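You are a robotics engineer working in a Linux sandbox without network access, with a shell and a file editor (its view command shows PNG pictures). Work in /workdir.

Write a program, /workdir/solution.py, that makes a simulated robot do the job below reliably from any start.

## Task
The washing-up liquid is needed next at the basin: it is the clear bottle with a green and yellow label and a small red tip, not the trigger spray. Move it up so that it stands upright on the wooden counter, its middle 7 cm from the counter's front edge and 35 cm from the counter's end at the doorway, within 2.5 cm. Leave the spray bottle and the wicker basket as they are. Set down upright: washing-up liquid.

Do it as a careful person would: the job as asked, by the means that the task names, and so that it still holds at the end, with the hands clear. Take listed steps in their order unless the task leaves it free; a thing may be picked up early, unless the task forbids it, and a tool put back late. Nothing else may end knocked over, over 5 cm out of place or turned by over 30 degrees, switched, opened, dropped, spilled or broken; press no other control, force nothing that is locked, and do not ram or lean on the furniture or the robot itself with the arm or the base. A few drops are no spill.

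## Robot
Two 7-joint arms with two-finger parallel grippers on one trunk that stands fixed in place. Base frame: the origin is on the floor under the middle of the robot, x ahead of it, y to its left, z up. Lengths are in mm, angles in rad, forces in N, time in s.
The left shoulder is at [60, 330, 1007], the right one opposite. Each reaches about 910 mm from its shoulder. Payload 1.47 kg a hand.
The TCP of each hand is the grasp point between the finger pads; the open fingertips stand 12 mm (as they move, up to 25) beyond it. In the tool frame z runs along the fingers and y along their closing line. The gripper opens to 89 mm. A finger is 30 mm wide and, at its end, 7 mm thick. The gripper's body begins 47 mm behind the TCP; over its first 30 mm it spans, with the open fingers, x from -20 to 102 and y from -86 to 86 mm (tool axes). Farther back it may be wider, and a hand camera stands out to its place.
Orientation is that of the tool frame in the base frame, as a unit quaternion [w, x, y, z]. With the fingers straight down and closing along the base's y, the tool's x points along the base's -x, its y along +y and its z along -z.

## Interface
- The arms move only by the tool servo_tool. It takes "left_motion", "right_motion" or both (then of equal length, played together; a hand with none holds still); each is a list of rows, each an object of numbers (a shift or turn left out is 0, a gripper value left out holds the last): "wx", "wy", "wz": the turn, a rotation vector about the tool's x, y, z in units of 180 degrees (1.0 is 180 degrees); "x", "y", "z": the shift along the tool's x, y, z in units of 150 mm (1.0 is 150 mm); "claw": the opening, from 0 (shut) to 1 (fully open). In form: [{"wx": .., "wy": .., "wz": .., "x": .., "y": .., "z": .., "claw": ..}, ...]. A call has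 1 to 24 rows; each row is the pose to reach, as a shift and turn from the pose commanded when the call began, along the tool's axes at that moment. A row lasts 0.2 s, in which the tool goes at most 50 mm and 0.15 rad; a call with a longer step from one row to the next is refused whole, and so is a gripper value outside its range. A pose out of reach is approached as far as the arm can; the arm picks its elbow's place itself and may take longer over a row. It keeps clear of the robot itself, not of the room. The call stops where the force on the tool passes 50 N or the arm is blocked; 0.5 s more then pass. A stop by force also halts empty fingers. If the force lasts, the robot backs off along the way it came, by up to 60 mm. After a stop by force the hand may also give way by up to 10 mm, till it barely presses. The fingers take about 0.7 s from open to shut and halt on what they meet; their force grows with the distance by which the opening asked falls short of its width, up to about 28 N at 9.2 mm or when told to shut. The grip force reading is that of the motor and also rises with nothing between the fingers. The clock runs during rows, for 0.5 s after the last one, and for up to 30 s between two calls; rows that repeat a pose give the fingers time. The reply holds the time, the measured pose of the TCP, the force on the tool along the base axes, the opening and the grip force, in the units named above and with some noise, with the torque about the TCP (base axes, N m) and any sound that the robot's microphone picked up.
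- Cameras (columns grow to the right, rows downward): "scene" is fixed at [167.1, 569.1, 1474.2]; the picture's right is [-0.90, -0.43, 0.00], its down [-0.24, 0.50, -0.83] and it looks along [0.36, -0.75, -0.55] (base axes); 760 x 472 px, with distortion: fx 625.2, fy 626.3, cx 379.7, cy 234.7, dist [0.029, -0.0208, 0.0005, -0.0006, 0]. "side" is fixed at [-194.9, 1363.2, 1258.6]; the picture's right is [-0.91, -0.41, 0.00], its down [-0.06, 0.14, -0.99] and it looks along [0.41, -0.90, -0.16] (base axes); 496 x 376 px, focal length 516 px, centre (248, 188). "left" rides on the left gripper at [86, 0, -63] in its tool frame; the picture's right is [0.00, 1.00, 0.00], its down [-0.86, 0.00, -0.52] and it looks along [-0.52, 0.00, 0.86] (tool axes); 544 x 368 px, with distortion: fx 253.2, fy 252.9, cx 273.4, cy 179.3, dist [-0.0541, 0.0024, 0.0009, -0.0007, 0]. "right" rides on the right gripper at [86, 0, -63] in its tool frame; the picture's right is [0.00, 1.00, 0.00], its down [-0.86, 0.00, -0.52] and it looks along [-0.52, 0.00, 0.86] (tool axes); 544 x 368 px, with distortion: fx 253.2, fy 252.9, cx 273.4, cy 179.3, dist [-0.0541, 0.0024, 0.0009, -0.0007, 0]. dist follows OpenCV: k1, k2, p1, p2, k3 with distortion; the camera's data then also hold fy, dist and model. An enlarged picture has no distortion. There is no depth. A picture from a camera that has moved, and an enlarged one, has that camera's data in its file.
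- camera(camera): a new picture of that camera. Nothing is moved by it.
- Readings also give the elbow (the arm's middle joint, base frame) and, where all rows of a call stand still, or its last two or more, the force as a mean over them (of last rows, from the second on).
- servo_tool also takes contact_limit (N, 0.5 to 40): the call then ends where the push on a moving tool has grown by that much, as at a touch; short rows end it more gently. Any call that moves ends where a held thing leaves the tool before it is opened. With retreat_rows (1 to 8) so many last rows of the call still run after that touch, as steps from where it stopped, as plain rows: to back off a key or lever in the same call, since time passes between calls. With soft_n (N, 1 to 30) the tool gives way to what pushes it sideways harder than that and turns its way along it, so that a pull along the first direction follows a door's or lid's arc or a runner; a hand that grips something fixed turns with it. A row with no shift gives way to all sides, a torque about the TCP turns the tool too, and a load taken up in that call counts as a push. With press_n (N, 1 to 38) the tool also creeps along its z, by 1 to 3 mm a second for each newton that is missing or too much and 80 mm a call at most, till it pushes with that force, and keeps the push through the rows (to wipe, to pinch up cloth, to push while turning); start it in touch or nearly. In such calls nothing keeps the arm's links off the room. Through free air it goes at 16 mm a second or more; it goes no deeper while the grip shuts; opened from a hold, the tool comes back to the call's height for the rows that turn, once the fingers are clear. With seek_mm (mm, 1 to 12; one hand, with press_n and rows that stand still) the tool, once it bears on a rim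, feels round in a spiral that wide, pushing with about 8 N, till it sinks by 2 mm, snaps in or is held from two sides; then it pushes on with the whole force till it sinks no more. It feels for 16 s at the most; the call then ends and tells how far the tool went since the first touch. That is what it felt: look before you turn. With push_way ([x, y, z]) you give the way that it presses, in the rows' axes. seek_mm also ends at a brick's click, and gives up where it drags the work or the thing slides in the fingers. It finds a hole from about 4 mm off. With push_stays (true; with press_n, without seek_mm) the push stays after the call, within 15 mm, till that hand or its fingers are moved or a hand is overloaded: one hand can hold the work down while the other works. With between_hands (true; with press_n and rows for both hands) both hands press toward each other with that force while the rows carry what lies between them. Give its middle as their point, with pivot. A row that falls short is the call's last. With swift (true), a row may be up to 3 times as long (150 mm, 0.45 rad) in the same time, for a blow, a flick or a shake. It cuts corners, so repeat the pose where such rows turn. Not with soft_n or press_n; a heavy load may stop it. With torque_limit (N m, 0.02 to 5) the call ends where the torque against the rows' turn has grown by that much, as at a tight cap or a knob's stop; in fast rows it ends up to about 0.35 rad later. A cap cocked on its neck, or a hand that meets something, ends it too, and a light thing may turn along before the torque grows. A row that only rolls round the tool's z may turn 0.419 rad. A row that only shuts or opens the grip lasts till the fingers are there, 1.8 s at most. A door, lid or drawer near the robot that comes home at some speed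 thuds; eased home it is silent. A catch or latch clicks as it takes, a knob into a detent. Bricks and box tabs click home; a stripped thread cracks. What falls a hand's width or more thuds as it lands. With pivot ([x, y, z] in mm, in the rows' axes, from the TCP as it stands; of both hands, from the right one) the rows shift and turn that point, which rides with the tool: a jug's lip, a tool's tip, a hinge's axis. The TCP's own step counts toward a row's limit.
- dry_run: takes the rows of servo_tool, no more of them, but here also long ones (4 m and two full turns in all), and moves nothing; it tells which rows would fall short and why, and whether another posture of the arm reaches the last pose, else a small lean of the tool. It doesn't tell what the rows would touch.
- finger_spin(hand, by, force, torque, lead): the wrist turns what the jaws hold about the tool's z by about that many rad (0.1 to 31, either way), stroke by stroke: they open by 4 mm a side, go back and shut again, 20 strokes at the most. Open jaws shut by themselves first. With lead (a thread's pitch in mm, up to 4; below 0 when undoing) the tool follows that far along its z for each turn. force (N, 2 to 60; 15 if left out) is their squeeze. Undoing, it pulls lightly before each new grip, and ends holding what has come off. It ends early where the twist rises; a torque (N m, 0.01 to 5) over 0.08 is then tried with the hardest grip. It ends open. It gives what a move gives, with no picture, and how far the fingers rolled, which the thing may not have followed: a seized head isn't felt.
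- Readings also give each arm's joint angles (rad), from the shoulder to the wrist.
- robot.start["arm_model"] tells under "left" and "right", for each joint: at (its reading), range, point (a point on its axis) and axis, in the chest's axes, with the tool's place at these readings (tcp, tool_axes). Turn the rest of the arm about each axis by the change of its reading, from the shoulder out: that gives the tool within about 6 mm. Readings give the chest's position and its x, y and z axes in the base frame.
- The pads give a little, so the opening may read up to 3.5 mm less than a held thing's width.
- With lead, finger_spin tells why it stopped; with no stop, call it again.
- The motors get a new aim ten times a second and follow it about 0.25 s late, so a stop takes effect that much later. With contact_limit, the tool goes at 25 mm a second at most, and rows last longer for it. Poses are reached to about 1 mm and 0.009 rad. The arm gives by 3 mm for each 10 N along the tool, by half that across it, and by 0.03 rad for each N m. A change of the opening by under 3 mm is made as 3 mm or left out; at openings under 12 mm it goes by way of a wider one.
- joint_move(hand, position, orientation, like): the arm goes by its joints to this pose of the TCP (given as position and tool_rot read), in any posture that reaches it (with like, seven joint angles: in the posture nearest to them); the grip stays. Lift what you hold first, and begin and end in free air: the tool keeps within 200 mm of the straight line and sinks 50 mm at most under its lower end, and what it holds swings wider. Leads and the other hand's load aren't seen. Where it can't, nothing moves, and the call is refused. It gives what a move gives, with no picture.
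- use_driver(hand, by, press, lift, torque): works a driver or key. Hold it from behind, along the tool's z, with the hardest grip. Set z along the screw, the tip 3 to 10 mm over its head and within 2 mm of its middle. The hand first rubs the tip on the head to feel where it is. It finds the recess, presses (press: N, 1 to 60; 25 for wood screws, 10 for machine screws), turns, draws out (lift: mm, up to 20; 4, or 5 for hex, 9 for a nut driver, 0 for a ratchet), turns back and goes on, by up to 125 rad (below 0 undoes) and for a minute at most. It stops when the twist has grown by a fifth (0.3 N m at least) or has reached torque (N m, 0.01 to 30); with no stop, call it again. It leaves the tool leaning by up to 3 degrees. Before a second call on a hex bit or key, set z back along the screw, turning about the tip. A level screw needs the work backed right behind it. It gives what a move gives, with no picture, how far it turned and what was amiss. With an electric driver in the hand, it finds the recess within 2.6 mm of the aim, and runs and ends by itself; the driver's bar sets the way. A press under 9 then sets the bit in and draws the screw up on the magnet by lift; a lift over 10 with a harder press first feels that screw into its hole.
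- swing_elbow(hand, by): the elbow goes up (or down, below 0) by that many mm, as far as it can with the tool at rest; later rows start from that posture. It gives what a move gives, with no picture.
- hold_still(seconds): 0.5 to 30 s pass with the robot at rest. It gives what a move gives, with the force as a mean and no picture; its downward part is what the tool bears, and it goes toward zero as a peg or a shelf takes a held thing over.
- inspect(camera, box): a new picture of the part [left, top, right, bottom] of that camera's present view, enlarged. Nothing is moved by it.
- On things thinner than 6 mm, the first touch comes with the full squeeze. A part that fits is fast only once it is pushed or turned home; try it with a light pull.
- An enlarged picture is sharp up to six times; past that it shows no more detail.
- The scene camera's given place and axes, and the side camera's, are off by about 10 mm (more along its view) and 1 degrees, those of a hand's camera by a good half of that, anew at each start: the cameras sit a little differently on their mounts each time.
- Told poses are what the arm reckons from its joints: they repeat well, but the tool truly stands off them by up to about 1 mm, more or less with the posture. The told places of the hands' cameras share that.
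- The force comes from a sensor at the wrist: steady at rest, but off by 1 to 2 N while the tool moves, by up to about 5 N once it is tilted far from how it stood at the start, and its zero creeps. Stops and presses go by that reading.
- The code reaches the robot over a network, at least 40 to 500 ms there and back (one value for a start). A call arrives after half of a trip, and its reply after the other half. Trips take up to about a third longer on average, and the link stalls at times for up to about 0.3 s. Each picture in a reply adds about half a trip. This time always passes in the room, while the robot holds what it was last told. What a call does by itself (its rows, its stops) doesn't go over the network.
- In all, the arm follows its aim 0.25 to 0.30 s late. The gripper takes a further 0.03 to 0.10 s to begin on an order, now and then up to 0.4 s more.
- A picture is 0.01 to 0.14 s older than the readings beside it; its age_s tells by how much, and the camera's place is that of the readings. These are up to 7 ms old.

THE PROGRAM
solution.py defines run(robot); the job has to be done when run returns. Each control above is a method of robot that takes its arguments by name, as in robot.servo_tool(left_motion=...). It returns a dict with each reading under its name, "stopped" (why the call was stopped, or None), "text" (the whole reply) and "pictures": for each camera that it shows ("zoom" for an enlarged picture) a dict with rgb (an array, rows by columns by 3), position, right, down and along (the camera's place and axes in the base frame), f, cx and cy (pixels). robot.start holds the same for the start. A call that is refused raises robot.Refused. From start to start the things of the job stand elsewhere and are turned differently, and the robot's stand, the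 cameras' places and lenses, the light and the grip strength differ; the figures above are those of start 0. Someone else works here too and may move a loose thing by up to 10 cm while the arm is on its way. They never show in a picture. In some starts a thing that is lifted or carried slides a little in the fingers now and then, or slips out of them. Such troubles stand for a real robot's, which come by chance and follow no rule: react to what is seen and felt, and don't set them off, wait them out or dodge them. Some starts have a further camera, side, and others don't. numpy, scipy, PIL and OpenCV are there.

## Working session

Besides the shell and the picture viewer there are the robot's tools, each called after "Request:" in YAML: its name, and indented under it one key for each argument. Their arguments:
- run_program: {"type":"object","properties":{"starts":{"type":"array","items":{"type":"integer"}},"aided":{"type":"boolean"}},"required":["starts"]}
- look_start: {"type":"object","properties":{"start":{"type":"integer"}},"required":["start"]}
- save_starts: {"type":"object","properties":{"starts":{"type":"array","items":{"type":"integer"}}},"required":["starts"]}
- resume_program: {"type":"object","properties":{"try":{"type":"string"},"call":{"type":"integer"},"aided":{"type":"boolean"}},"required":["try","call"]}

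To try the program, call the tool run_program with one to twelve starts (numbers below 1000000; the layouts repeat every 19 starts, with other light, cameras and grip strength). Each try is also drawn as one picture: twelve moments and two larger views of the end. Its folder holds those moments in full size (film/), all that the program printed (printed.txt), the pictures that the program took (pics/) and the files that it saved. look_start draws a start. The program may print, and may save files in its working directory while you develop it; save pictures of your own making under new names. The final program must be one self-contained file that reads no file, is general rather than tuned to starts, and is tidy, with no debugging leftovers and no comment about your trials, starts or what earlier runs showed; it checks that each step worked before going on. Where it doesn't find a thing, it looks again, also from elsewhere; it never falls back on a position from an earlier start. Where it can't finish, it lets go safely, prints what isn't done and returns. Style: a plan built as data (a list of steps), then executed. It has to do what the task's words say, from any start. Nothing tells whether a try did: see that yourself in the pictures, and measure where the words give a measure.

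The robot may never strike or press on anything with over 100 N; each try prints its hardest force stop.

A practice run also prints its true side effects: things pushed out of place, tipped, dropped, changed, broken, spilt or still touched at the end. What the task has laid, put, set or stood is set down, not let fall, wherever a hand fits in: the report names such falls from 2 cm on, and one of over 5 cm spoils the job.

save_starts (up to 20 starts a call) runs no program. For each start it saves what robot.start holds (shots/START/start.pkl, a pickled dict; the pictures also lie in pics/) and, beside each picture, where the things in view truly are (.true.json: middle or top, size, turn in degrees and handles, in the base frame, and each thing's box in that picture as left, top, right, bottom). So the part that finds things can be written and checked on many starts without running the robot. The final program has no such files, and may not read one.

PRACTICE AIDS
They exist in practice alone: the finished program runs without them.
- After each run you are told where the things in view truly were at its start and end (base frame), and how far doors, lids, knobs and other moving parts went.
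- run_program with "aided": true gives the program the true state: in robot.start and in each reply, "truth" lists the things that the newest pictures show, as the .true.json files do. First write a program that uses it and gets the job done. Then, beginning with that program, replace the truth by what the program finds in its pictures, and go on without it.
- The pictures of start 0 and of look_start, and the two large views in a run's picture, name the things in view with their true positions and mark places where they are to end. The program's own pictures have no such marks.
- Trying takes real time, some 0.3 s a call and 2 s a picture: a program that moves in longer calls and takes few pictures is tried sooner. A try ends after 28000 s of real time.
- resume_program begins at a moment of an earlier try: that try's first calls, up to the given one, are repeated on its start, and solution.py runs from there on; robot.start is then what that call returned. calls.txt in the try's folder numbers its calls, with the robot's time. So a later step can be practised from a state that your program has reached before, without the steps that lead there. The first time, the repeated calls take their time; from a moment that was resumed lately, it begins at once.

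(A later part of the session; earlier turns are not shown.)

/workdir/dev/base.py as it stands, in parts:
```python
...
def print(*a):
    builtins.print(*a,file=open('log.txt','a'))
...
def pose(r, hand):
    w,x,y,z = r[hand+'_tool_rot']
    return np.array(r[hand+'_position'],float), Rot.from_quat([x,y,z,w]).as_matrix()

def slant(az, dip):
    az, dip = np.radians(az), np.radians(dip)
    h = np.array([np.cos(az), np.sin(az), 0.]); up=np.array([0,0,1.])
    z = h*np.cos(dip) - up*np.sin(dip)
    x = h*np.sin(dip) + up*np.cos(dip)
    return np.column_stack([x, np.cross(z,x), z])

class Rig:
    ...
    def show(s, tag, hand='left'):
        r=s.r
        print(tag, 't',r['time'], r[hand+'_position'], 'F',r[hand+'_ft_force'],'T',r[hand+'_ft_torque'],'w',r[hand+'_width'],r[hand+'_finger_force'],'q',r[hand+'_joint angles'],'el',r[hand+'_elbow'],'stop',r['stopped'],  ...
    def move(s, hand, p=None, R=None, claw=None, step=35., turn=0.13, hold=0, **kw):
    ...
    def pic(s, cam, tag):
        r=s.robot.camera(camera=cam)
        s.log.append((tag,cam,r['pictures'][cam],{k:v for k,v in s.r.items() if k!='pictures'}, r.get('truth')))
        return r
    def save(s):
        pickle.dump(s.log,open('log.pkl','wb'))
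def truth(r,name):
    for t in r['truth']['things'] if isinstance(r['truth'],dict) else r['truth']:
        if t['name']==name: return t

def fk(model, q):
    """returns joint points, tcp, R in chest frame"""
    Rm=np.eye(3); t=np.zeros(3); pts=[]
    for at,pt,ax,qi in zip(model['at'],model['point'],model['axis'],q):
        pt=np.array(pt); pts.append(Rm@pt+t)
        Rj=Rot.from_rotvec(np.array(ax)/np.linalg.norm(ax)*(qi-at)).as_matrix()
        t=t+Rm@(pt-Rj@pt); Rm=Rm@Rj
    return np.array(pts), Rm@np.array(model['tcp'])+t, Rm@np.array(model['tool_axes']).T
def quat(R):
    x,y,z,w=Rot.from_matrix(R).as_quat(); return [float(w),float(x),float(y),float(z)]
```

View /workdir/pics/a.png

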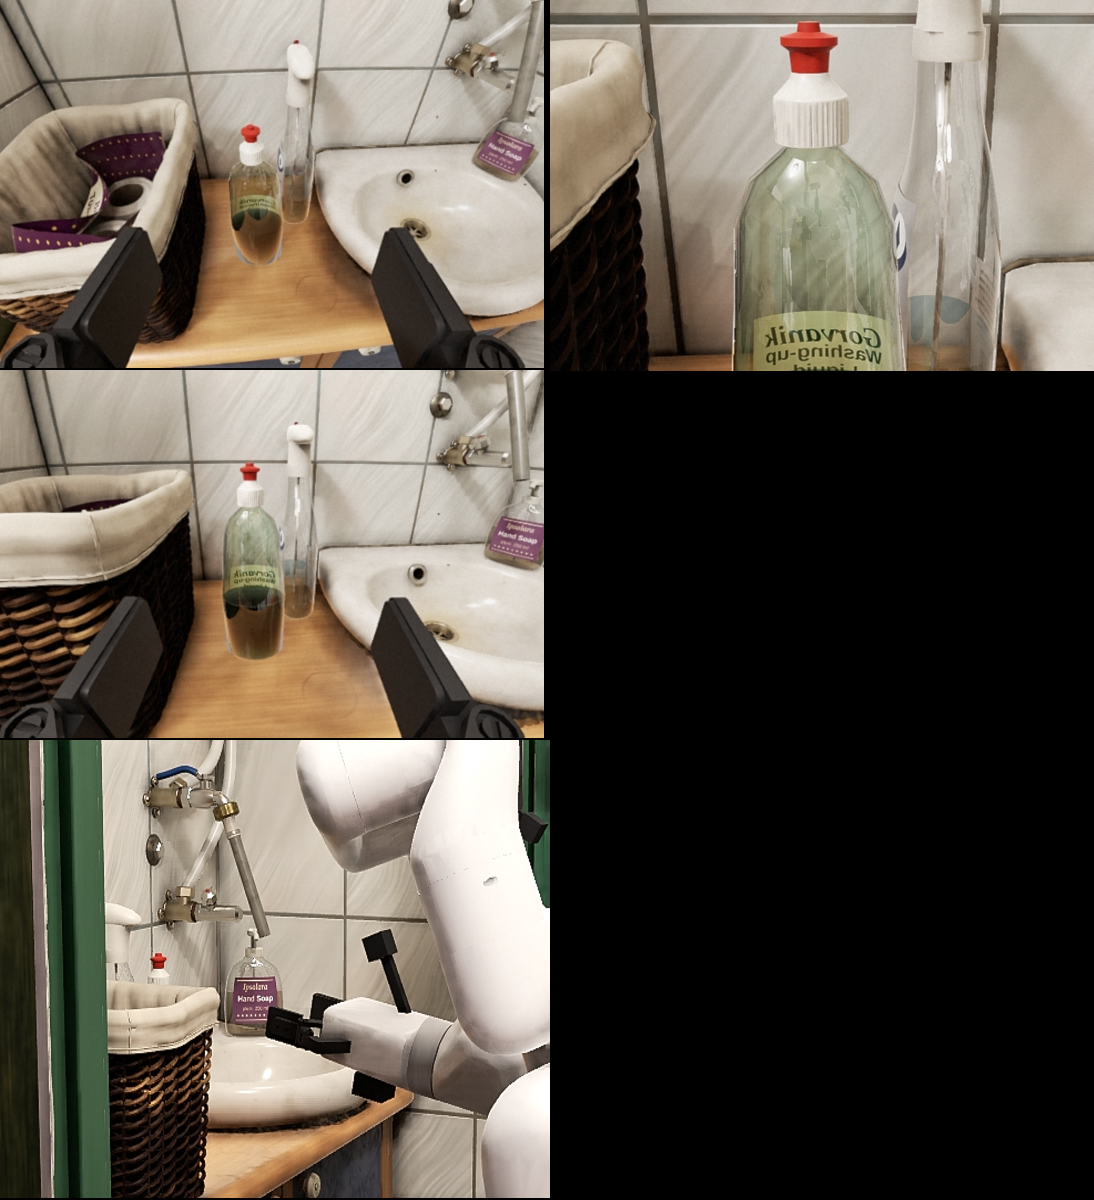

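```bash
cd /workdir; cat > dev/e4.py <<'E'
def run(robot):
    g=Rig(robot)
    def tr(tag):
        o=[]
        for n in ('washing-up liquid bottle','washing-up liquid cap','glass cleaner spray','lined wicker basket'):
            t=truth(g.r,n); o.append(t and (t['centre'],t['yaw'],t['tilt']))
        print('   ',tag,o)
    bask=np.array(truth(robot.start,'lined wicker basket')['centre'])
    end=bask[1]+146
    g.log.append(('start','left',robot.start['pictures']['left'],{k:v for k,v in g.r.items() if k!='pictures'},g.r['truth']))
    tr('start')
    qt=[0.15,-0.65,0,2.2,0,1.59,-2.9]
    _,t,R=fk(robot.start['arm_model']['right'],qt)
    g.r=robot.joint_move(hand='right',position=list(map(float,t+np.array(robot.start['chest position']))),orientation=quat(R),like=qt)
    g.show('park','right')
    p,_=pose(g.r,'left')
    g.move('left',[340,p[1]-20,1220]); g.show('up')
    g.move('left',None,slant(-15,90),turn=0.4); g.show('roll')
    g.move('left',[340,p[1]-40,1220],slant(-10,45)); g.show('v0'); g.pic('left','v0'); tr('v0')
    g.move('left',[420,end-180,1190],slant(-25,30)); g.show('v1'); g.pic('left','v1'); tr('v1')
    g.move('left',[450,end-320,1180],slant(-10,28)); g.show('v2'); g.pic('left','v2'); tr('v2')
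    R=slant(-30,42); h=np.array([np.cos(np.radians(-30)),np.sin(np.radians(-30)),0])
    def tgt(): return np.array(truth(g.r,'washing-up liquid cap')['centre'])-4.4*h+[0,0,5]
    g.move('left',tgt()-R[:,2]*140,R,claw=0.55); g.show('pre'); g.pic('left','pre'); tr('pre')
    g.move('left',tgt()-R[:,2]*65,R); g.show('pre2'); g.pic('left','pre2'); tr('pre2')
    T=tgt()
    g.move('left',T,R,contact_limit=4); g.show('at'); g.pic('left','at'); tr('at')
    g.move('left',claw=0,hold=3); g.show('shut'); g.pic('left','shut'); tr('shut')
    g.move('left',T+[0,0,16],R,step=5,hold=2); g.show('lift'); g.pic('left','lift'); tr('lift')
    if T[0]>600: g.move('left',[590,T[1],T[2]+16],R,step=10,hold=2); g.show('out'); tr('out')
    g.move('left',[546,end-348,T[2]+16],R,step=10,hold=2); g.show('over'); g.pic('left','over'); tr('over')
    g.move('left',[546,end-348,T[2]-5],R,step=2,contact_limit=3); g.show('down'); tr('down')
    g.move('left',claw=0.55,hold=3); g.show('open'); tr('open')
    p,_=pose(g.r,'left')
    g.move('left',p-R[:,2]*120,R); g.show('back'); g.pic('left','back'); tr('back')
    print(g.r['text'][-200:])
    g.save()
E
cat dev/base.py dev/e4.py > solution.py
```

```text
(no output)
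```

Request:
run_program:
  starts: [2,5,6,7,8,9,10,11,12,13,14,15]
  aided: true

```text
start 2: the program ran to its end; ended at 47 s after 28 calls; force stops 0; side effects: none; picture: runs/006_start2/film.png
truly, at the start (base frame, mm): washing-up liquid bottle middle [755.0, -131.0, 944.0], turned -145.0 degrees; vanity top top [630.0, -50.0, 848.0], turned 180.0 degrees; thin toilet roll middle [567.0, 24.0, 908.0], turned -130.0 degrees; lined wicker basket middle [607.0, 24.0, 948.0], turned 180.0 degrees; purple toilet roll pack middle [607.0, 21.0, 928.0]; thin toilet roll middle [647.0, 24.0, 908.0], turned 180.0 degrees; washing-up liquid cap middle [755.0, -131.0, 1047.0], turned -145.0 degrees; heater cord middle [204.0, -598.0, 1340.0]; glass cleaner spray middle [713.0, -210.0, 978.0], turned 180.0 degrees
truly, at the end (base frame, mm): washing-up liquid bottle middle [754.0, -131.0, 944.0], turned -147.0 degrees; lined wicker basket middle [607.0, 24.0, 948.0], turned 180.0 degrees; purple toilet roll pack middle [607.0, 21.0, 928.0]; thin toilet roll middle [567.0, 24.0, 908.0], turned -130.0 degrees; washing-up liquid cap middle [754.0, -131.0, 1047.0], turned -147.0 degrees; thin toilet roll middle [647.0, 24.0, 908.0], turned 180.0 degrees; glass cleaner spray middle [713.0, -210.0, 978.0], turned 180.0 degrees; heater cord middle [204.0, -598.0, 1340.0]; hot tap knob middle [726.0, -483.0, 1096.0], turned to 0.0 degrees (shut 0.0, open 90.0); blue tap lever middle [749.0, -454.0, 1248.0], turned to 0.0 degrees (shut 0.0, open 90.0)
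truly, parts that move: hot tap knob turns from 0 (shut) to 90 (open) degrees: 0 at the start, 0 to 0 on the way, 0 at the end; red spray trigger turns from 0 (shut) to 22 (open) degrees: -0 at the start, -0 to -0 on the way, -0 at the end; blue tap lever turns from 0 (shut) to 90 (open) degrees: 0 at the start, 0 to 0 on the way, 0 at the end; hand soap pump slides from 0 (shut) to 12 (open) mm: -0 at the start, -0 to -0 on the way, -0 at the end

start 5: the program ran to its end; ended at 32 s after 26 calls; force stops 0; side effects: none; picture: runs/006_start5/film.png
truly, at the start (base frame, mm): washing-up liquid bottle middle [638.0, -81.0, 944.0], turned 172.0 degrees; vanity top top [630.0, 0.0, 848.0], turned 180.0 degrees; thin toilet roll middle [567.0, 74.0, 908.0], turned -130.0 degrees; lined wicker basket middle [607.0, 74.0, 948.0], turned 180.0 degrees; purple toilet roll pack middle [607.0, 71.0, 928.0]; washing-up liquid cap middle [638.0, -81.0, 1047.0], turned 172.0 degrees; thin toilet roll middle [647.0, 74.0, 908.0], turned 180.0 degrees; heater cord middle [204.0, -548.0, 1340.0]
truly, at the end (base frame, mm): washing-up liquid bottle middle [549.0, -131.0, 944.0], turned 173.0 degrees; vanity top top [630.0, 0.0, 848.0], turned 180.0 degrees; washing-up liquid cap middle [549.0, -131.0, 1047.0], turned 173.0 degrees; lined wicker basket middle [607.0, 74.0, 948.0], turned 180.0 degrees; purple toilet roll pack middle [607.0, 71.0, 928.0]; thin toilet roll middle [567.0, 74.0, 908.0], turned -130.0 degrees; thin toilet roll middle [647.0, 74.0, 908.0], turned 180.0 degrees; glass cleaner spray middle [713.0, -160.0, 978.0], turned 180.0 degrees; heater cord middle [204.0, -548.0, 1340.0]; hot tap knob middle [726.0, -433.0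, 1096.0], turned to 0.0 degrees (shut 0.0, open 90.0); hand soap pump middle [703.0, -528.0, 1039.0], slid to -0.0 (shut 0.0, open 12.0)
truly, parts that move: hot tap knob turns from 0 (shut) to 90 (open) degrees: 0 at the start, 0 to 0 on the way, 0 at the end; hand soap pump slides from 0 (shut) to 12 (open) mm: -0 at the start, -0 to -0 on the way, -0 at the end; red spray trigger turns from 0 (shut) to 22 (open) degrees: -0 at the start, -0 to -0 on the way, -0 at the end

start 6: the program ran to its end; ended at 35 s after 26 calls; force stops 0; side effects: none; picture: runs/006_start6/film.png
truly, at the start (base frame, mm): washing-up liquid bottle middle [734.0, -126.0, 944.0], turned 159.0 degrees; thin toilet roll middle [567.0, 24.0, 908.0], turned -130.0 degrees; lined wicker basket middle [607.0, 24.0, 948.0], turned 180.0 degrees; purple toilet roll pack middle [607.0, 21.0, 928.0]; thin toilet roll middle [647.0, 24.0, 908.0], turned 180.0 degrees; red spray trigger middle [753.0, -210.0, 1068.0], turned to -0.0 degrees (shut 0.0, open 22.0); washing-up liquid cap middle [734.0, -126.0, 1047.0], turned 159.0 degrees; hot tap knob middle [726.0, -483.0, 1096.0], turned to 0.0 degrees (shut 0.0, open 90.0); heater cord middle [204.0, -598.0, 1340.0]; glass cleaner spray middle [713.0, -210.0, 978.0], turned 180.0 degrees
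truly, at the end (base frame, mm): washing-up liquid bottle middle [734.0, -126.0, 944.0], turned 159.0 degrees; washing-up liquid cap middle [734.0, -126.0, 1047.0], turned 159.0 degrees; lined wicker basket middle [607.0, 24.0, 948.0], turned 180.0 degrees; purple toilet roll pack middle [607.0, 21.0, 928.0]; thin toilet roll middle [567.0, 24.0, 908.0], turned -130.0 degrees; red spray trigger middle [753.0, -210.0, 1068.0], turned to -0.0 degrees (shut 0.0, open 22.0); thin toilet roll middle [647.0, 24.0, 908.0], turned 180.0 degrees; glass cleaner spray middle [713.0, -210.0, 978.0], turned 180.0 degrees; heater cord middle [204.0, -598.0, 1340.0]; hot tap knob middle [726.0, -483.0, 1096.0], turned to 0.0 degrees (shut 0.0, open 90.0)
truly, parts that move: red spray trigger turns from 0 (shut) to 22 (open) degrees: -0 at the start, -0 to -0 on the way, -0 at the end; hot tap knob turns from 0 (shut) to 90 (open) degrees: 0 at the start, 0 to 0 on the way, 0 at the end; hand soap pump slides from 0 (shut) to 12 (open) mm: -0 at the start, -0 to -0 on the way, -0 at the end

start 7: the program ran to its end; ended at 33 s after 25 calls; force stops 0; side effects: none; picture: runs/006_start7/film.png
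truly, at the start (base frame, mm): washing-up liquid bottle middle [601.0, -75.0, 944.0], turned 22.0 degrees; vanity top top [630.0, 0.0, 848.0], turned 180.0 degrees; washing-up liquid cap middle [601.0, -75.0, 1047.0], turned 22.0 degrees; lined wicker basket middle [607.0, 74.0, 948.0], turned 180.0 degrees; thin toilet roll middle [567.0, 74.0, 908.0], turned -130.0 degrees; purple toilet roll pack middle [607.0, 71.0, 928.0]; thin toilet roll middle [647.0, 74.0, 908.0], turned 180.0 degrees; red spray trigger middle [753.0, -160.0, 1068.0], turned to -0.0 degrees (shut 0.0, open 22.0); heater cord middle [204.0, -548.0, 1340.0]; glass cleaner spray middle [713.0, -160.0, 978.0], turned 180.0 degrees
truly, at the end (base frame, mm): washing-up liquid bottle middle [550.0, -131.0, 944.0], turned 22.0 degrees; vanity top top [630.0, 0.0, 848.0], turned 180.0 degrees; washing-up liquid cap middle [550.0, -131.0, 1047.0], turned 22.0 degrees; lined wicker basket middle [607.0, 74.0, 948.0], turned 180.0 degrees; purple toilet roll pack middle [607.0, 71.0, 928.0]; thin toilet roll middle [567.0, 74.0, 908.0], turned -130.0 degrees; red spray trigger middle [753.0, -160.0, 1068.0], turned to -0.0 degrees (shut 0.0, open 22.0); thin toilet roll middle [647.0, 74.0, 908.0], turned 180.0 degrees; glass cleaner spray middle [713.0, -160.0, 978.0], turned 180.0 degrees; heater cord middle [204.0, -548.0, 1340.0]; hot tap knob middle [726.0, -433.0, 1096.0], turned to 0.0 degrees (shut 0.0, open 90.0); blue tap lever middle [749.0, -404.0, 1248.0], turned to 0.0 degrees (shut 0.0, open 90.0)
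truly, parts that move: red spray trigger turns from 0 (shut) to 22 (open) degrees: -0 at the start, -0 to -0 on the way, -0 at the end; blue tap lever turns from 0 (shut) to 90 (open) degrees: 0 at the start, 0 to 0 on the way, 0 at the end; hot tap knob turns from 0 (shut) to 90 (open) degrees: 0 at the start, 0 to 0 on the way, 0 at the end; hand soap pump slides from 0 (shut) to 12 (open) mm: -0 at the start, -0 to -0 on the way, -0 at the end

start 8: the program ran to its end; ended at 33 s after 26 calls; force stops 0; side effects: none; picture: runs/006_start8/film.png
truly, at the start (base frame, mm): washing-up liquid bottle middle [710.0, -82.0, 944.0], turned 16.0 degrees; thin toilet roll middle [567.0, 74.0, 908.0], turned -130.0 degrees; lined wicker basket middle [607.0, 74.0, 948.0], turned 180.0 degrees; purple toilet roll pack middle [607.0, 71.0, 928.0]; thin toilet roll middle [647.0, 74.0, 908.0], turned 180.0 degrees; washing-up liquid cap middle [710.0, -82.0, 1047.0], turned 16.0 degrees; red spray trigger middle [753.0, -160.0, 1068.0], turned to -0.0 degrees (shut 0.0, open 22.0); glass cleaner spray middle [713.0, -160.0, 978.0], turned 180.0 degrees
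truly, at the end (base frame, mm): washing-up liquid bottle middle [552.0, -129.0, 944.0], turned 16.0 degrees; vanity top top [630.0, 0.0, 848.0], turned 180.0 degrees; washing-up liquid cap middle [552.0, -129.0, 1047.0], turned 16.0 degrees; lined wicker basket middle [607.0, 74.0, 948.0], turned 180.0 degrees; purple toilet roll pack middle [607.0, 71.0, 928.0]; thin toilet roll middle [567.0, 74.0, 908.0], turned -130.0 degrees; red spray trigger middle [753.0, -160.0, 1068.0], turned to -0.0 degrees (shut 0.0, open 22.0); thin toilet roll middle [647.0, 74.0, 908.0], turned 180.0 degrees; glass cleaner spray middle [713.0, -160.0, 978.0], turned 180.0 degrees; heater cord middle [204.0, -548.0, 1340.0]; hot tap knob middle [726.0, -433.0, 1096.0], turned to 0.0 degrees (shut 0.0, open 90.0)
truly, parts that move: red spray trigger turns from 0 (shut) to 22 (open) degrees: -0 at the start, -0 to -0 on the way, -0 at the end; hot tap knob turns from 0 (shut) to 90 (open) degrees: 0 at the start, 0 to 0 on the way, 0 at the end; hand soap pump slides from 0 (shut) to 12 (open) mm: -0 at the start, -0 to -0 on the way, -0 at the end

start 9: the program ran to its end; ended at 36 s after 26 calls; force stops 0; side effects: none; picture: runs/006_start9/film.png
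truly, at the start (base frame, mm): washing-up liquid bottle middle [694.0, -117.0, 944.0], turned 164.0 degrees; vanity top top [630.0, -50.0, 848.0], turned 180.0 degrees; thin toilet roll middle [567.0, 24.0, 908.0], turned -130.0 degrees; lined wicker basket middle [607.0, 24.0, 948.0], turned 180.0 degrees; purple toilet roll pack middle [607.0, 21.0, 928.0]; thin toilet roll middle [647.0, 24.0, 908.0], turned 180.0 degrees; washing-up liquid cap middle [694.0, -117.0, 1047.0], turned 164.0 degrees; heater cord middle [204.0, -598.0, 1340.0]; hot tap knob middle [726.0, -483.0, 1096.0], turned to 0.0 degrees (shut 0.0, open 90.0); blue tap lever middle [749.0, -454.0, 1248.0], turned to 0.0 degrees (shut 0.0, open 90.0); glass cleaner spray middle [713.0, -210.0, 978.0], turned 180.0 degrees
truly, at the end (base frame, mm): washing-up liquid bottle middle [569.0, -175.0, 944.0], turned 163.0 degrees; vanity top top [630.0, -50.0, 848.0], turned 180.0 degrees; washing-up liquid cap middle [569.0, -175.0, 1047.0], turned 163.0 degrees; lined wicker basket middle [607.0, 24.0, 948.0], turned 180.0 degrees; purple toilet roll pack middle [607.0, 21.0, 928.0]; thin toilet roll middle [567.0, 24.0, 908.0], turned -130.0 degrees; thin toilet roll middle [647.0, 24.0, 908.0], turned 180.0 degrees; glass cleaner spray middle [713.0, -210.0, 978.0], turned 180.0 degrees; heater cord middle [204.0, -598.0, 1340.0]; hot tap knob middle [726.0, -483.0, 1096.0], turned to 0.0 degrees (shut 0.0, open 90.0); blue tap lever middle [749.0, -454.0, 1248.0], turned to 0.0 degrees (shut 0.0, open 90.0)
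truly, parts that move: hot tap knob turns from 0 (shut) to 90 (open) degrees: 0 at the start, 0 to 0 on the way, 0 at the end; blue tap lever turns from 0 (shut) to 90 (open) degrees: 0 at the start, 0 to 0 on the way, 0 at the end; red spray trigger turns from 0 (shut) to 22 (open) degrees: -0 at the start, -0 to -0 on the way, -0 at the end

start 10: the program ran to its end; ended at 33 s after 26 calls; force stops 0; side effects: none; picture: runs/006_start10/film.png
truly, at the start (base frame, mm): washing-up liquid bottle middle [672.0, -77.0, 944.0], turned 37.0 degrees; vanity top top [630.0, 0.0, 848.0], turned 180.0 degrees; lined wicker basket middle [607.0, 74.0, 948.0], turned 180.0 degrees; purple toilet roll pack middle [607.0, 71.0, 928.0]; washing-up liquid cap middle [672.0, -77.0, 1047.0], turned 37.0 degrees; heater cord middle [204.0, -548.0, 1340.0]; thin toilet roll middle [647.0, 74.0, 908.0], turned 180.0 degrees; red spray trigger middle [753.0, -160.0, 1068.0], turned to -0.0 degrees (shut 0.0, open 22.0)
truly, at the end (base frame, mm): washing-up liquid bottle middle [551.0, -131.0, 944.0], turned 37.0 degrees; vanity top top [630.0, 0.0, 848.0], turned 180.0 degrees; washing-up liquid cap middle [551.0, -131.0, 1047.0], turned 37.0 degrees; lined wicker basket middle [607.0, 74.0, 948.0], turned 180.0 degrees; purple toilet roll pack middle [607.0, 71.0, 928.0]; thin toilet roll middle [567.0, 74.0, 908.0], turned -130.0 degrees; red spray trigger middle [753.0, -160.0, 1068.0], turned to -0.0 degrees (shut 0.0, open 22.0); thin toilet roll middle [647.0, 74.0, 908.0], turned 180.0 degrees; glass cleaner spray middle [713.0, -160.0, 978.0], turned 180.0 degrees; heater cord middle [204.0, -548.0, 1340.0]; hot tap knob middle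 [726.0, -433.0, 1096.0], turned to 0.0 degrees (shut 0.0, open 90.0); blue tap lever middle [749.0, -404.0, 1248.0], turned to 0.0 degrees (shut 0.0, open 90.0)
truly, parts that move: red spray trigger turns from 0 (shut) to 22 (open) degrees: -0 at the start, -0 to -0 on the way, -0 at the end; hot tap knob turns from 0 (shut) to 90 (open) degrees: 0 at the start, 0 to 0 on the way, 0 at the end; blue tap lever turns from 0 (shut) to 90 (open) degrees: 0 at the start, 0 to 0 on the way, 0 at the end; hand soap pump slides from 0 (shut) to 12 (open) mm: -0 at the start, -0 to -0 on the way, -0 at the end

start 11: the program ran to its end; ended at 42 s after 26 calls; force stops 0; side effects: none; picture: runs/006_start11/film.png
truly, at the start (base frame, mm): washing-up liquid bottle middle [699.0, -144.0, 944.0], turned 178.0 degrees; thin toilet roll middle [567.0, 24.0, 908.0], turned -130.0 degrees; heater cord middle [204.0, -598.0, 1340.0]; lined wicker basket middle [607.0, 24.0, 948.0], turned 180.0 degrees; purple toilet roll pack middle [607.0, 21.0, 928.0]; washing-up liquid cap middle [699.0, -144.0, 1047.0], turned 178.0 degrees; thin toilet roll middle [647.0, 24.0, 908.0], turned 180.0 degrees; hot tap knob middle [726.0, -483.0, 1096.0], turned to 0.0 degrees (shut 0.0, open 90.0); red spray trigger middle [753.0, -210.0, 1068.0], turned to -0.0 degrees (shut 0.0, open 22.0); blue tap lever middle [749.0, -454.0, 1248.0], turned to 0.0 degrees (shut 0.0, open 90.0)
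truly, at the end (base frame, mm): washing-up liquid bottle middle [549.0, -181.0, 944.0], turned 178.0 degrees; vanity top top [630.0, -50.0, 848.0], turned 180.0 degrees; washing-up liquid cap middle [549.0, -181.0, 1047.0], turned 178.0 degrees; lined wicker basket middle [607.0, 24.0, 948.0], turned 180.0 degrees; purple toilet roll pack middle [607.0, 21.0, 928.0]; thin toilet roll middle [567.0, 24.0, 908.0], turned -130.0 degrees; red spray trigger middle [753.0, -210.0, 1068.0], turned to -0.0 degrees (shut 0.0, open 22.0); thin toilet roll middle [647.0, 24.0, 908.0], turned 180.0 degrees; glass cleaner spray middle [713.0, -210.0, 978.0], turned 180.0 degrees; heater cord middle [204.0, -598.0, 1340.0]; hot tap knob middle [726.0, -483.0, 1096.0], turned to 0.0 degrees (shut 0.0, open 90.0); blue tap lever middle [749.0, -454.0, 1248.0], turned to 0.0 degrees (shut 0.0, open 90.0)
truly, parts that move: hot tap knob turns from 0 (shut) to 90 (open) degrees: 0 at the start, 0 to 0 on the way, 0 at the end; red spray trigger turns from 0 (shut) to 22 (open) degrees: -0 at the start, -0 to -0 on the way, -0 at the end; blue tap lever turns from 0 (shut) to 90 (open) degrees: 0 at the start, 0 to 0 on the way, 0 at the end; hand soap pump slides from 0 (shut) to 12 (open) mm: -0 at the start, -0 to -0 on the way, -0 at the end

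start 12: the program ran to its end; ended at 39 s after 26 calls; force stops 0; side effects: none; picture: runs/006_start12/film.png
truly, at the start (base frame, mm): washing-up liquid bottle middle [640.0, -22.0, 944.0], turned 10.0 degrees; thin toilet roll middle [567.0, 124.0, 908.0], turned -130.0 degrees; lined wicker basket middle [607.0, 124.0, 948.0], turned 180.0 degrees; purple toilet roll pack middle [607.0, 121.0, 928.0]; washing-up liquid cap middle [640.0, -22.0, 1047.0], turned 10.0 degrees; thin toilet roll middle [647.0, 124.0, 908.0], turned 180.0 degrees; heater cord middle [204.0, -498.0, 1340.0]; hot tap knob middle [726.0, -383.0, 1096.0], turned to 0.0 degrees (shut 0.0, open 90.0); red spray trigger middle [753.0, -110.0, 1068.0], turned to -0.0 degrees (shut 0.0, open 22.0)
truly, at the end (base frame, mm): washing-up liquid bottle middle [550.0, -82.0, 944.0], turned 10.0 degrees; vanity top top [630.0, 50.0, 848.0], turned 180.0 degrees; washing-up liquid cap middle [550.0, -82.0, 1047.0], turned 10.0 degrees; lined wicker basket middle [607.0, 124.0, 948.0], turned 180.0 degrees; purple toilet roll pack middle [607.0, 121.0, 928.0]; thin toilet roll middle [567.0, 124.0, 908.0], turned -130.0 degrees; red spray trigger middle [753.0, -110.0, 1068.0], turned to -0.0 degrees (shut 0.0, open 22.0); thin toilet roll middle [647.0, 124.0, 908.0], turned 180.0 degrees; heater cord middle [204.0, -498.0, 1340.0]; glass cleaner spray middle [713.0, -110.0, 978.0], turned 180.0 degrees; hot tap knob middle [726.0, -383.0, 1096.0], turned to 0.0 degrees (shut 0.0, open 90.0); hand soap pump middle [703.0, -478.0, 1039.0], slid to -0.0 (shut 0.0, open 12.0); blue tap lever middle [749.0, -354.0, 1248.0], turned to 0.0 degrees (shut 0.0, open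 90.0)
truly, parts that move: hot tap knob turns from 0 (shut) to 90 (open) degrees: 0 at the start, 0 to 0 on the way, 0 at the end; red spray trigger turns from 0 (shut) to 22 (open) degrees: -0 at the start, -0 to -0 on the way, -0 at the end; hand soap pump slides from 0 (shut) to 12 (open) mm: -0 at the start, -0 to -0 on the way, -0 at the end; blue tap lever turns from 0 (shut) to 90 (open) degrees: 0 at the start, 0 to 0 on the way, 0 at the end

start 13: the program ran to its end; ended at 35 s after 26 calls; force stops 0; side effects: none; picture: runs/006_start13/film.png
truly, at the start (base frame, mm): washing-up liquid bottle middle [733.0, -81.0, 944.0], turned 82.0 degrees; vanity top top [630.0, 0.0, 848.0], turned 180.0 degrees; thin toilet roll middle [567.0, 74.0, 908.0], turned -130.0 degrees; lined wicker basket middle [607.0, 74.0, 948.0], turned 180.0 degrees; purple toilet roll pack middle [607.0, 71.0, 928.0]; thin toilet roll middle [647.0, 74.0, 908.0], turned 180.0 degrees; washing-up liquid cap middle [733.0, -81.0, 1047.0], turned 82.0 degrees; red spray trigger middle [753.0, -160.0, 1068.0], turned to -0.0 degrees (shut 0.0, open 22.0); heater cord middle [204.0, -548.0, 1340.0]; glass cleaner spray middle [713.0, -160.0, 978.0], turned 180.0 degrees
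truly, at the end (base frame, mm): washing-up liquid bottle middle [551.0, -130.0, 944.0], turned 82.0 degrees; vanity top top [630.0, 0.0, 848.0], turned 180.0 degrees; washing-up liquid cap middle [551.0, -130.0, 1047.0], turned 82.0 degrees; lined wicker basket middle [607.0, 74.0, 948.0], turned 180.0 degrees; purple toilet roll pack middle [607.0, 71.0, 928.0]; thin toilet roll middle [567.0, 74.0, 908.0], turned -130.0 degrees; red spray trigger middle [753.0, -160.0, 1068.0], turned to -0.0 degrees (shut 0.0, open 22.0); thin toilet roll middle [647.0, 74.0, 908.0], turned 180.0 degrees; glass cleaner spray middle [713.0, -160.0, 978.0], turned 180.0 degrees; heater cord middle [204.0, -548.0, 1340.0]; hot tap knob middle [726.0, -433.0, 1096.0], turned to 0.0 degrees (shut 0.0, open 90.0); blue tap lever middle [749.0, -404.0, 1248.0], turned to 0.0 degrees (shut 0.0, open 90.0); hand soap pump middle [703.0, -528.0, 1039.0], slid to -0.0 (shut 0.0, open 12.0)
truly, parts that move: red spray trigger turns from 0 (shut) to 22 (open) degrees: -0 at the start, -0 to -0 on the way, -0 at the end; hot tap knob turns from 0 (shut) to 90 (open) degrees: 0 at the start, 0 to 0 on the way, 0 at the end; hand soap pump slides from 0 (shut) to 12 (open) mm: -0 at the start, -0 to -0 on the way, -0 at the end; blue tap lever turns from 0 (shut) to 90 (open) degrees: 0 at the start, 0 to 0 on the way, 0 at the end

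start 14: the program ran to its end; ended at 37 s after 26 calls; force stops 0; side effects: none; picture: runs/006_start14/film.png
truly, at the start (base frame, mm): washing-up liquid bottle middle [706.0, -128.0, 944.0], turned 171.0 degrees; vanity top top [630.0, -50.0, 848.0], turned 180.0 degrees; thin toilet roll middle [567.0, 24.0, 908.0], turned -130.0 degrees; lined wicker basket middle [607.0, 24.0, 948.0], turned 180.0 degrees; purple toilet roll pack middle [607.0, 21.0, 928.0]; thin toilet roll middle [647.0, 24.0, 908.0], turned 180.0 degrees; washing-up liquid cap middle [706.0, -128.0, 1047.0], turned 171.0 degrees; red spray trigger middle [753.0, -210.0, 1068.0], turned to -0.0 degrees (shut 0.0, open 22.0); heater cord middle [204.0, -598.0, 1340.0]
truly, at the end (base frame, mm): washing-up liquid bottle middle [551.0, -182.0, 944.0], turned 171.0 degrees; vanity top top [630.0, -50.0, 848.0], turned 180.0 degrees; washing-up liquid cap middle [551.0, -182.0, 1047.0], turned 171.0 degrees; lined wicker basket middle [607.0, 24.0, 948.0], turned 180.0 degrees; purple toilet roll pack middle [607.0, 21.0, 928.0]; thin toilet roll middle [567.0, 24.0, 908.0], turned -130.0 degrees; red spray trigger middle [753.0, -210.0, 1068.0], turned to -0.0 degrees (shut 0.0, open 22.0); thin toilet roll middle [647.0, 24.0, 908.0], turned 180.0 degrees; glass cleaner spray middle [713.0, -210.0, 978.0], turned 180.0 degrees; heater cord middle [204.0, -598.0, 1340.0]; hot tap knob middle [726.0, -483.0, 1096.0], turned to 0.0 degrees (shut 0.0, open 90.0); blue tap lever middle [749.0, -454.0, 1248.0], turned to 0.0 degrees (shut 0.0, open 90.0)
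truly, parts that move: red spray trigger turns from 0 (shut) to 22 (open) degrees: -0 at the start, -0 to -0 on the way, -0 at the end; hot tap knob turns from 0 (shut) to 90 (open) degrees: 0 at the start, 0 to 0 on the way, 0 at the end; blue tap lever turns from 0 (shut) to 90 (open) degrees: 0 at the start, 0 to 0 on the way, 0 at the end

start 15: the program ran to its end; ended at 39 s after 26 calls; force stops 0; side effects: none; picture: runs/006_start15/film.png
truly, at the start (base frame, mm): washing-up liquid bottle middle [651.0, -77.0, 944.0], turned 101.0 degrees; thin toilet roll middle [567.0, 74.0, 908.0], turned -130.0 degrees; lined wicker basket middle [607.0, 74.0, 948.0], turned 180.0 degrees; purple toilet roll pack middle [607.0, 71.0, 928.0]; washing-up liquid cap middle [651.0, -77.0, 1047.0], turned 101.0 degrees; thin toilet roll middle [647.0, 74.0, 908.0], turned 180.0 degrees; heater cord middle [204.0, -548.0, 1340.0]; red spray trigger middle [753.0, -160.0, 1068.0], turned to -0.0 degrees (shut 0.0, open 22.0); glass cleaner spray middle [713.0, -160.0, 978.0], turned 180.0 degrees
truly, at the end (base frame, mm): washing-up liquid bottle middle [563.0, -137.0, 944.0], turned 102.0 degrees; vanity top top [630.0, 0.0, 848.0], turned 180.0 degrees; washing-up liquid cap middle [563.0, -137.0, 1047.0], turned 102.0 degrees; lined wicker basket middle [607.0, 74.0, 948.0], turned 180.0 degrees; purple toilet roll pack middle [607.0, 71.0, 928.0]; thin toilet roll middle [567.0, 74.0, 908.0], turned -130.0 degrees; red spray trigger middle [753.0, -160.0, 1068.0], turned to -0.0 degrees (shut 0.0, open 22.0); thin toilet roll middle [647.0, 74.0, 908.0], turned 180.0 degrees; glass cleaner spray middle [713.0, -160.0, 978.0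], turned 180.0 degrees; heater cord middle [204.0, -548.0, 1340.0]
truly, parts that move: red spray trigger turns from 0 (shut) to 22 (open) degrees: -0 at the start, -0 to -0 on the way, -0 at the end; hot tap knob turns from 0 (shut) to 90 (open) degrees: 0 at the start, 0 to 0 on the way, 0 at the end; hand soap pump slides from 0 (shut) to 12 (open) mm: -0 at the start, -0 to -0 on the way, -0 at the end
```

```bash
cd /workdir; cat > dev/brief.py <<'E'
import sys,re
for f in sys.argv[2:]:
    print('==',f)
    L=open(f+'/log.txt').read().split('\n')
    for i,l in enumerate(L):
        m=re.match(r'(\w+) t (\S+) (\[.*?\]) F (\[.*?\]) T (\[.*?\]) w (\S+) (\S+) q (\[.*?\]) el (\[.*?\]) stop (.*)',l)
        if m and m[1] in sys.argv[1].split(','):
            t=re.findall(r'\((\[.*?\]), (\S+), (\d+)\)',L[i+1]) if L[i+1].startswith('   ') else None
            print(m[1],m[3].replace(' ',''),'F',m[4].replace(' ',''),'w',m[6],'|',t and (t[0][0].replace('.0','').replace(' ',''),t[0][2]),m[10][:110] if not m[10].startswith('None') else '')
E
python3 dev/brief.py pre,pre2,at,shut,lift,out,over,down,open runs/006_start{2,6,9,15}; python3 dev/brief.py shut,over runs/006_start{5,7,8,10,11,12,13,14} | paste - - -
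```

```text
== runs/006_start2
pre [656.9,-81.9,1148.3] F [-0.4,0.2,-0.1] w 48.6 | ('[755,-131,944]', '0') 
pre2 [661.8,-85.1,1143.0] F [-0.3,0.3,0.0] w 48.6 | ('[755,-131,944]', '0') stopped in row 2 (left hand): the arm was blocked; the commanded pose is now the measured one []
at [662.7,-84.9,1142.0] F [-0.2,0.1,-0.2] w 48.6 | ('[755,-131,944]', '0') stopped in row 1 (left hand): the force on the tool changed by as much as was asked; the commanded pose now li
shut [662.4,-85.0,1142.1] F [-0.2,0.3,-0.2] w 0.0 | ('[755,-131,944]', '0') 
lift [751.4,-128.4,1067.6] F [-0.6,0.2,0.2] w 0.0 | ('[763,-143,946]', '8') 
out [590.1,-130.0,1067.2] F [-0.4,0.3,-0.1] w 0.0 | ('[754,-131,944]', '0') 
over [546.2,-177.8,1068.6] F [-0.2,0.2,0.0] w 0.0 | ('[754,-131,944]', '0') 
down [545.9,-178.6,1046.2] F [-0.2,0.2,-0.1] w 0.0 | ('[754,-131,944]', '0') 
open [545.7,-178.5,1046.6] F [-0.3,0.0,0.0] w 49.0 | ('[754,-131,944]', '0') 
== runs/006_start6
pre [629.9,-76.2,1148.2] F [-0.4,0.3,1.0] w 49.0 | ('[734,-126,944]', '0') stopped in row 6 (left hand): the arm was blocked; the commanded pose is now the measured one []
pre2 [645.0,-90.6,1130.7] F [-0.4,0.4,0.7] w 49.0 | ('[734,-126,944]', '0') stopped in row 3 (left hand): the arm was blocked; the commanded pose is now the measured one []
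at [651.4,-94.9,1122.6] F [2.9,7.6,3.2] w 49.0 | ('[734,-126,944]', '0') stopped in row 1 (left hand): the force on the tool changed by as much as was asked; the commanded pose now li
shut [650.8,-93.7,1124.1] F [-0.4,0.5,0.8] w 0.0 | ('[734,-126,944]', '0') 
lift [652.1,-95.0,1122.1] F [-0.3,0.5,0.8] w 0.0 | ('[734,-126,944]', '0') stopped in row 3 (left hand): the arm was blocked; the commanded pose is now the measured one []
out [590.6,-124.0,1068.7] F [-0.2,0.5,1.0] w 0.0 | ('[734,-126,944]', '0') 
over [545.8,-177.6,1067.9] F [-0.2,0.5,0.9] w 0.0 | ('[734,-126,944]', '0') 
down [546.3,-177.7,1047.0] F [-0.1,0.5,1.1] w 0.0 | ('[734,-126,944]', '0') 
open [546.0,-178.0,1047.1] F [-0.3,0.4,1.0] w 49.3 | ('[734,-126,944]', '0') 
== runs/006_start9
pre [599.9,-62.6,1145.8] F [0.0,0.8,-0.3] w 48.8 | ('[694,-117,944]', '0') 
pre2 [648.9,-89.8,1095.7] F [-0.5,-0.1,-0.3] w 48.8 | ('[694,-117,944]', '0') 
at [689.8,-115.5,1051.8] F [0.2,0.2,0.6] w 48.8 | ('[694,-117,944]', '0') 
shut [689.7,-115.4,1051.9] F [0.2,0.4,0.4] w 24.8 | ('[694,-117,944]', '0') 
lift [690.7,-114.2,1067.8] F [-0.2,0.1,-2.5] w 24.8 | ('[696,-117,960]', '0') 
out [589.8,-115.2,1069.4] F [0.2,0.4,2.5] w 18.8 | ('[610,-121,945]', '2') 
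over [546.0,-177.0,1069.4] F [1.2,1.7,4.1] w 18.8 | ('[567,-180,945]', '4') 
down [546.4,-177.1,1069.7] F [0.2,0.7,0.7] w 18.8 | ('[567,-180,945]', '4') stopped in row 4 (left hand): the force on the tool changed by as much as was asked; the commanded pose now li
open [545.4,-177.9,1069.3] F [0.1,0.2,-0.5] w 48.5 | ('[569,-175,944]', '0') 
== runs/006_start15
pre [556.8,-22.3,1145.1] F [0.4,-0.5,-0.4] w 48.8 | ('[651,-77,944]', '0') 
pre2 [605.5,-50.5,1094.8] F [0.3,-0.6,-0.3] w 48.8 | ('[651,-77,944]', '0') 
at [647.2,-75.0,1051.9] F [-0.1,0.2,0.2] w 48.8 | ('[651,-77,944]', '0') 
shut [647.0,-74.8,1052.0] F [-0.1,-0.3,0.2] w 24.3 | ('[651,-77,944]', '0') 
lift [646.9,-75.2,1068.3] F [0.2,-0.1,-2.1] w 24.3 | ('[651,-77,960]', '0') 
out [590.8,-74.7,1068.0] F [0.4,0.0,-0.5] w 18.8 | ('[609,-84,944]', '1') 
over [545.6,-128.1,1068.0] F [-0.1,-0.5,0.0] w 18.8 | ('[563,-137,944]', '0') 
down [545.6,-128.0,1068.0] F [0.2,-0.3,0.4] w 18.8 | ('[563,-137,944]', '0') stopped in row 3 (left hand): the force on the tool changed by as much as was asked; the commanded pose now li
open [545.6,-128.0,1068.0] F [0.2,-0.2,-0.1] w 48.5 | ('[563,-137,944]', '0') 
== runs/006_start5	shut [634.3,-78.3,1050.2] F [-0.1,-0.4,0.1] w 24.9 | ('[638,-80,944]', '1') 	over [546.1,-127.8,1068.6] F [0.3,-0.3,-2.0] w 24.9 | ('[549,-131,962]', '1') 
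== runs/006_start7	shut [597.4,-71.8,1052.6] F [0.1,-0.1,-0.3] w 24.9 | ('[601,-75,944]', '0') 	over [545.7,-127.6,1068.7] F [0.1,-0.2,-2.2] w 24.9 | ('[550,-131,960]', '1') 
== runs/006_start8	shut [705.4,-80.9,1052.1] F [0.1,1.2,0.8] w 24.8 | ('[710,-83,944]', '0') 	over [546.0,-128.1,1067.9] F [0.3,1.3,-1.6] w 24.4 | ('[551,-130,960]', '1') 
== runs/006_start10	shut [668.0,-75.0,1051.7] F [-0.2,-0.3,0.5] w 24.8 | ('[672,-78,944]', '0') 	over [546.1,-127.4,1068.5] F [-0.3,-0.4,-1.8] w 24.8 | ('[551,-131,961]', '1') 
== runs/006_start11	shut [695.4,-141.9,1053.6] F [0.8,-0.6,-0.4] w 24.4 | ('[699,-144,944]', '0') 	over [546.9,-177.9,1068.2] F [1.1,-0.5,-2.8] w 24.4 | ('[550,-180,958]', '0') 
== runs/006_start12	shut [636.1,-19.3,1052.0] F [-0.7,-1.5,0.8] w 24.8 | ('[640,-21,944]', '0') 	over [546.6,-78.0,1067.8] F [-0.3,-1.3,-1.3] w 24.8 | ('[551,-81,960]', '1') 
== runs/006_start13	shut [728.2,-79.4,1052.3] F [1.6,1.5,1.8] w 24.8 | ('[733,-82,944]', '0') 	over [545.6,-127.9,1068.0] F [1.3,0.8,-2.1] w 24.8 | ('[550,-130,960]', '1') 
== runs/006_start14	shut [701.7,-125.5,1051.3] F [-0.1,-0.4,-0.4] w 24.8 | ('[706,-128,944]', '0') 	over [545.6,-178.5,1067.7] F [0.1,-0.1,-2.5] w 24.8 | ('[551,-181,961]', '1') 
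```

```bash
cd /workdir; grep -E '^(v2|pre|pre2|at|lift) ' runs/006_start{2,6,9,14}/log.txt | sed 's/ F .* q / q /' | cut -c6-190; tail -5 runs/006_start6/log.txt; ls runs/006_start2/film; python3 - <<'E'
import pickle
for s in (2,6):
  L=pickle.load(open(f'runs/006_start{s}/log.pkl','rb'))
  for e in L:
    if e[0] in('pre2','at'): print(s,e[0],e[3]['text'].split('right_elbow')[1][:600].replace('\n',' | '))
E
```

```text
006_start2/log.txt:v2 t 13.1 [450.4, -149.7, 1180.8] q [0.276, 0.035, 0.838, 1.789, -1.162, 0.904, 1.503] el [92.9, 279.9, 1299.2] stop None []
006_start2/log.txt:pre t 15.8 [656.9, -81.9, 1148.3] q [-0.019, 0.415, 0.784, 1.485, -0.637, 0.562, 0.461] el [213.0, 295.7, 1259.9] stop None []
006_start2/log.txt:pre2 t 17.5 [661.8, -85.1, 1143.0] q [-0.002, 0.436, 0.77, 1.47, -0.653, 0.557, 0.464] el [218.1, 293.9, 1257.0] stop stopped in row 2 (left hand): the arm was blocke
006_start2/log.txt:at t 19.3 [662.7, -84.9, 1142.0] q [0.003, 0.44, 0.764, 1.468, -0.656, 0.557, 0.469] el [219.0, 293.0, 1256.3] stop stopped in row 1 (left hand): the force on the too
006_start2/log.txt:lift t 30.9 [751.4, -128.4, 1067.6] q [0.279, 0.873, 0.606, 0.956, -0.763, 0.63, 0.419] el [294.0, 232.0, 1162.1] stop None []
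006_start6/log.txt:v2 t 11.9 [451.4, -149.6, 1180.0] q [-0.054, 0.068, 1.194, 1.785, -1.199, 0.935, 1.518] el [101.9, 283.0, 1297.7] stop None []
006_start6/log.txt:pre t 14.3 [629.9, -76.2, 1148.2] q [-0.3, 0.456, 1.161, 1.576, -0.923, 0.649, 0.674] el [215.0, 327.9, 1261.0] stop stopped in row 6 (left hand): the arm was blocked
006_start6/log.txt:pre2 t 15.8 [645.0, -90.6, 1130.7] q [-0.194, 0.534, 1.087, 1.506, -0.977, 0.661, 0.677] el [236.2, 316.8, 1247.0] stop stopped in row 3 (left hand): the arm was bloc
006_start6/log.txt:at t 17.4 [651.4, -94.9, 1122.6] q [-0.164, 0.559, 1.063, 1.485, -0.995, 0.658, 0.682] el [242.0, 314.1, 1241.9] stop stopped in row 1 (left hand): the force on the t
006_start6/log.txt:lift t 21.7 [652.1, -95.0, 1122.1] q [-0.159, 0.56, 1.056, 1.484, -1.0, 0.654, 0.688] el [242.9, 312.9, 1241.0] stop stopped in row 3 (left hand): the arm was blocked
006_start9/log.txt:v2 t 11.2 [449.8, -150.3, 1180.7] q [0.101, 0.052, 1.031, 1.784, -1.182, 0.929, 1.51] el [97.1, 281.0, 1297.9] stop None []
006_start9/log.txt:pre t 14.0 [599.9, -62.6, 1145.8] q [-0.187, 0.175, 0.881, 1.77, -0.501, 0.457, 0.464] el [150.1, 306.0, 1290.0] stop None []
006_start9/log.txt:pre2 t 16.3 [648.9, -89.8, 1095.7] q [0.014, 0.426, 0.73, 1.592, -0.757, 0.466, 0.606] el [216.0, 293.0, 1258.0] stop None []
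006_start9/log.txt:at t 19.7 [689.8, -115.5, 1051.8] q [0.155, 0.628, 0.623, 1.401, -0.859, 0.466, 0.639] el [259.9, 268.0, 1219.0] stop None []
006_start9/log.txt:lift t 24.8 [690.7, -114.2, 1067.8] q [0.148, 0.616, 0.637, 1.384, -0.838, 0.487, 0.614] el [256.9, 269.0, 1222.1] stop None []
006_start14/log.txt:v2 t 11.0 [449.8, -149.7, 1179.8] q [0.18, 0.047, 0.948, 1.784, -1.173, 0.927, 1.508] el [96.2, 280.0, 1298.0] stop None []
006_start14/log.txt:pre t 13.8 [611.5, -74.7, 1146.3] q [-0.117, 0.248, 0.846, 1.686, -0.569, 0.501, 0.492] el [169.8, 303.1, 1282.0] stop None []
006_start14/log.txt:pre2 t 15.9 [661.1, -101.2, 1096.9] q [0.072, 0.482, 0.696, 1.511, -0.782, 0.487, 0.614] el [229.1, 284.0, 1248.1] stop None []
006_start14/log.txt:at t 19.5 [701.8, -125.6, 1051.1] q [0.18, 0.696, 0.641, 1.306, -0.892, 0.511, 0.634] el [271.1, 259.8, 1204.8] stop None []
006_start14/log.txt:lift t 24.3 [702.8, -126.2, 1067.6] q [0.18, 0.689, 0.654, 1.278, -0.869, 0.534, 0.609] el [269.0, 260.1, 1206.0] stop None []
354.0, 1272.0]
left joints allow a turn about the tool's z of: [3.84, -3.316]
chest position: [-0.1, 0.1, 1007.0]
chest axes: [[1.0, 0.0, 0.0001], [0.0, 1.0, 0.0], [-0.0001, 0.0, 1.0]]
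stops so far: 3
00_0s.png
01_6s.png
02_6s.png
03_13s.png
04_19s.png
05_19s.png
06_27s.png
07_27s.png
08_36s.png
09_42s.png
10_42s.png
11_47s.png
2 pre2 : [-72.9, -353.1, 1272.0] | left joints allow a turn about the tool's z of: [3.665, -2.793] | the left forearm leant on something, up to 56 N | chest position: [-0.2, -0.3, 1007.1] | chest axes: [[1.0, 0.0, 0.0001], [0.0, 1.0, 0.0003], [-0.0001, -0.0003, 1.0]] | stops so far: 1 | stopped in row 2 (left hand): the arm was blocked; the commanded pose is now the measured one
2 at : [-72.9, -353.1, 1272.0] | left joints allow a turn about the tool's z of: [3.665, -2.793] | the left forearm leant on something, up to 15 N | chest position: [-0.1, -0.2, 1007.1] | chest axes: [[1.0, 0.0, 0.0], [0.0, 1.0, 0.0002], [0.0, -0.0002, 1.0]] | stops so far: 1 | stopped in row 1 (left hand): the force on the tool changed by as much as was asked; the commanded pose now lies on the row's line, as far along as the tool got
6 pre2 : [-73.9, -354.0, 1272.0] | left joints allow a turn about the tool's z of: [3.84, -2.618] | the left forearm leant on something, up to 89 N | chest position: [-0.1, 0.0, 1007.0] | chest axes: [[1.0, 0.0, 0.0002], [0.0, 1.0, 0.0002], [-0.0002, -0.0002, 1.0]] | stops so far: 2 | stopped in row 3 (left hand): the arm was blocked; the commanded pose is now the measured one
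6 at : [-73.9, -354.0, 1272.0] | left joints allow a turn about the tool's z of: [3.84, -2.618] | the left forearm leant on something, up to 27 N | chest position: [0.2, -0.3, 1007.0] | chest axes: [[1.0, 0.0, -0.0003], [0.0, 1.0, 0.0005], [0.0003, -0.0005, 1.0]] | stops so far: 2 | stopped in row 1 (left hand): the force on the tool changed by as much as was asked; the commanded pose now lies on the row's line, as far along as the tool got
```

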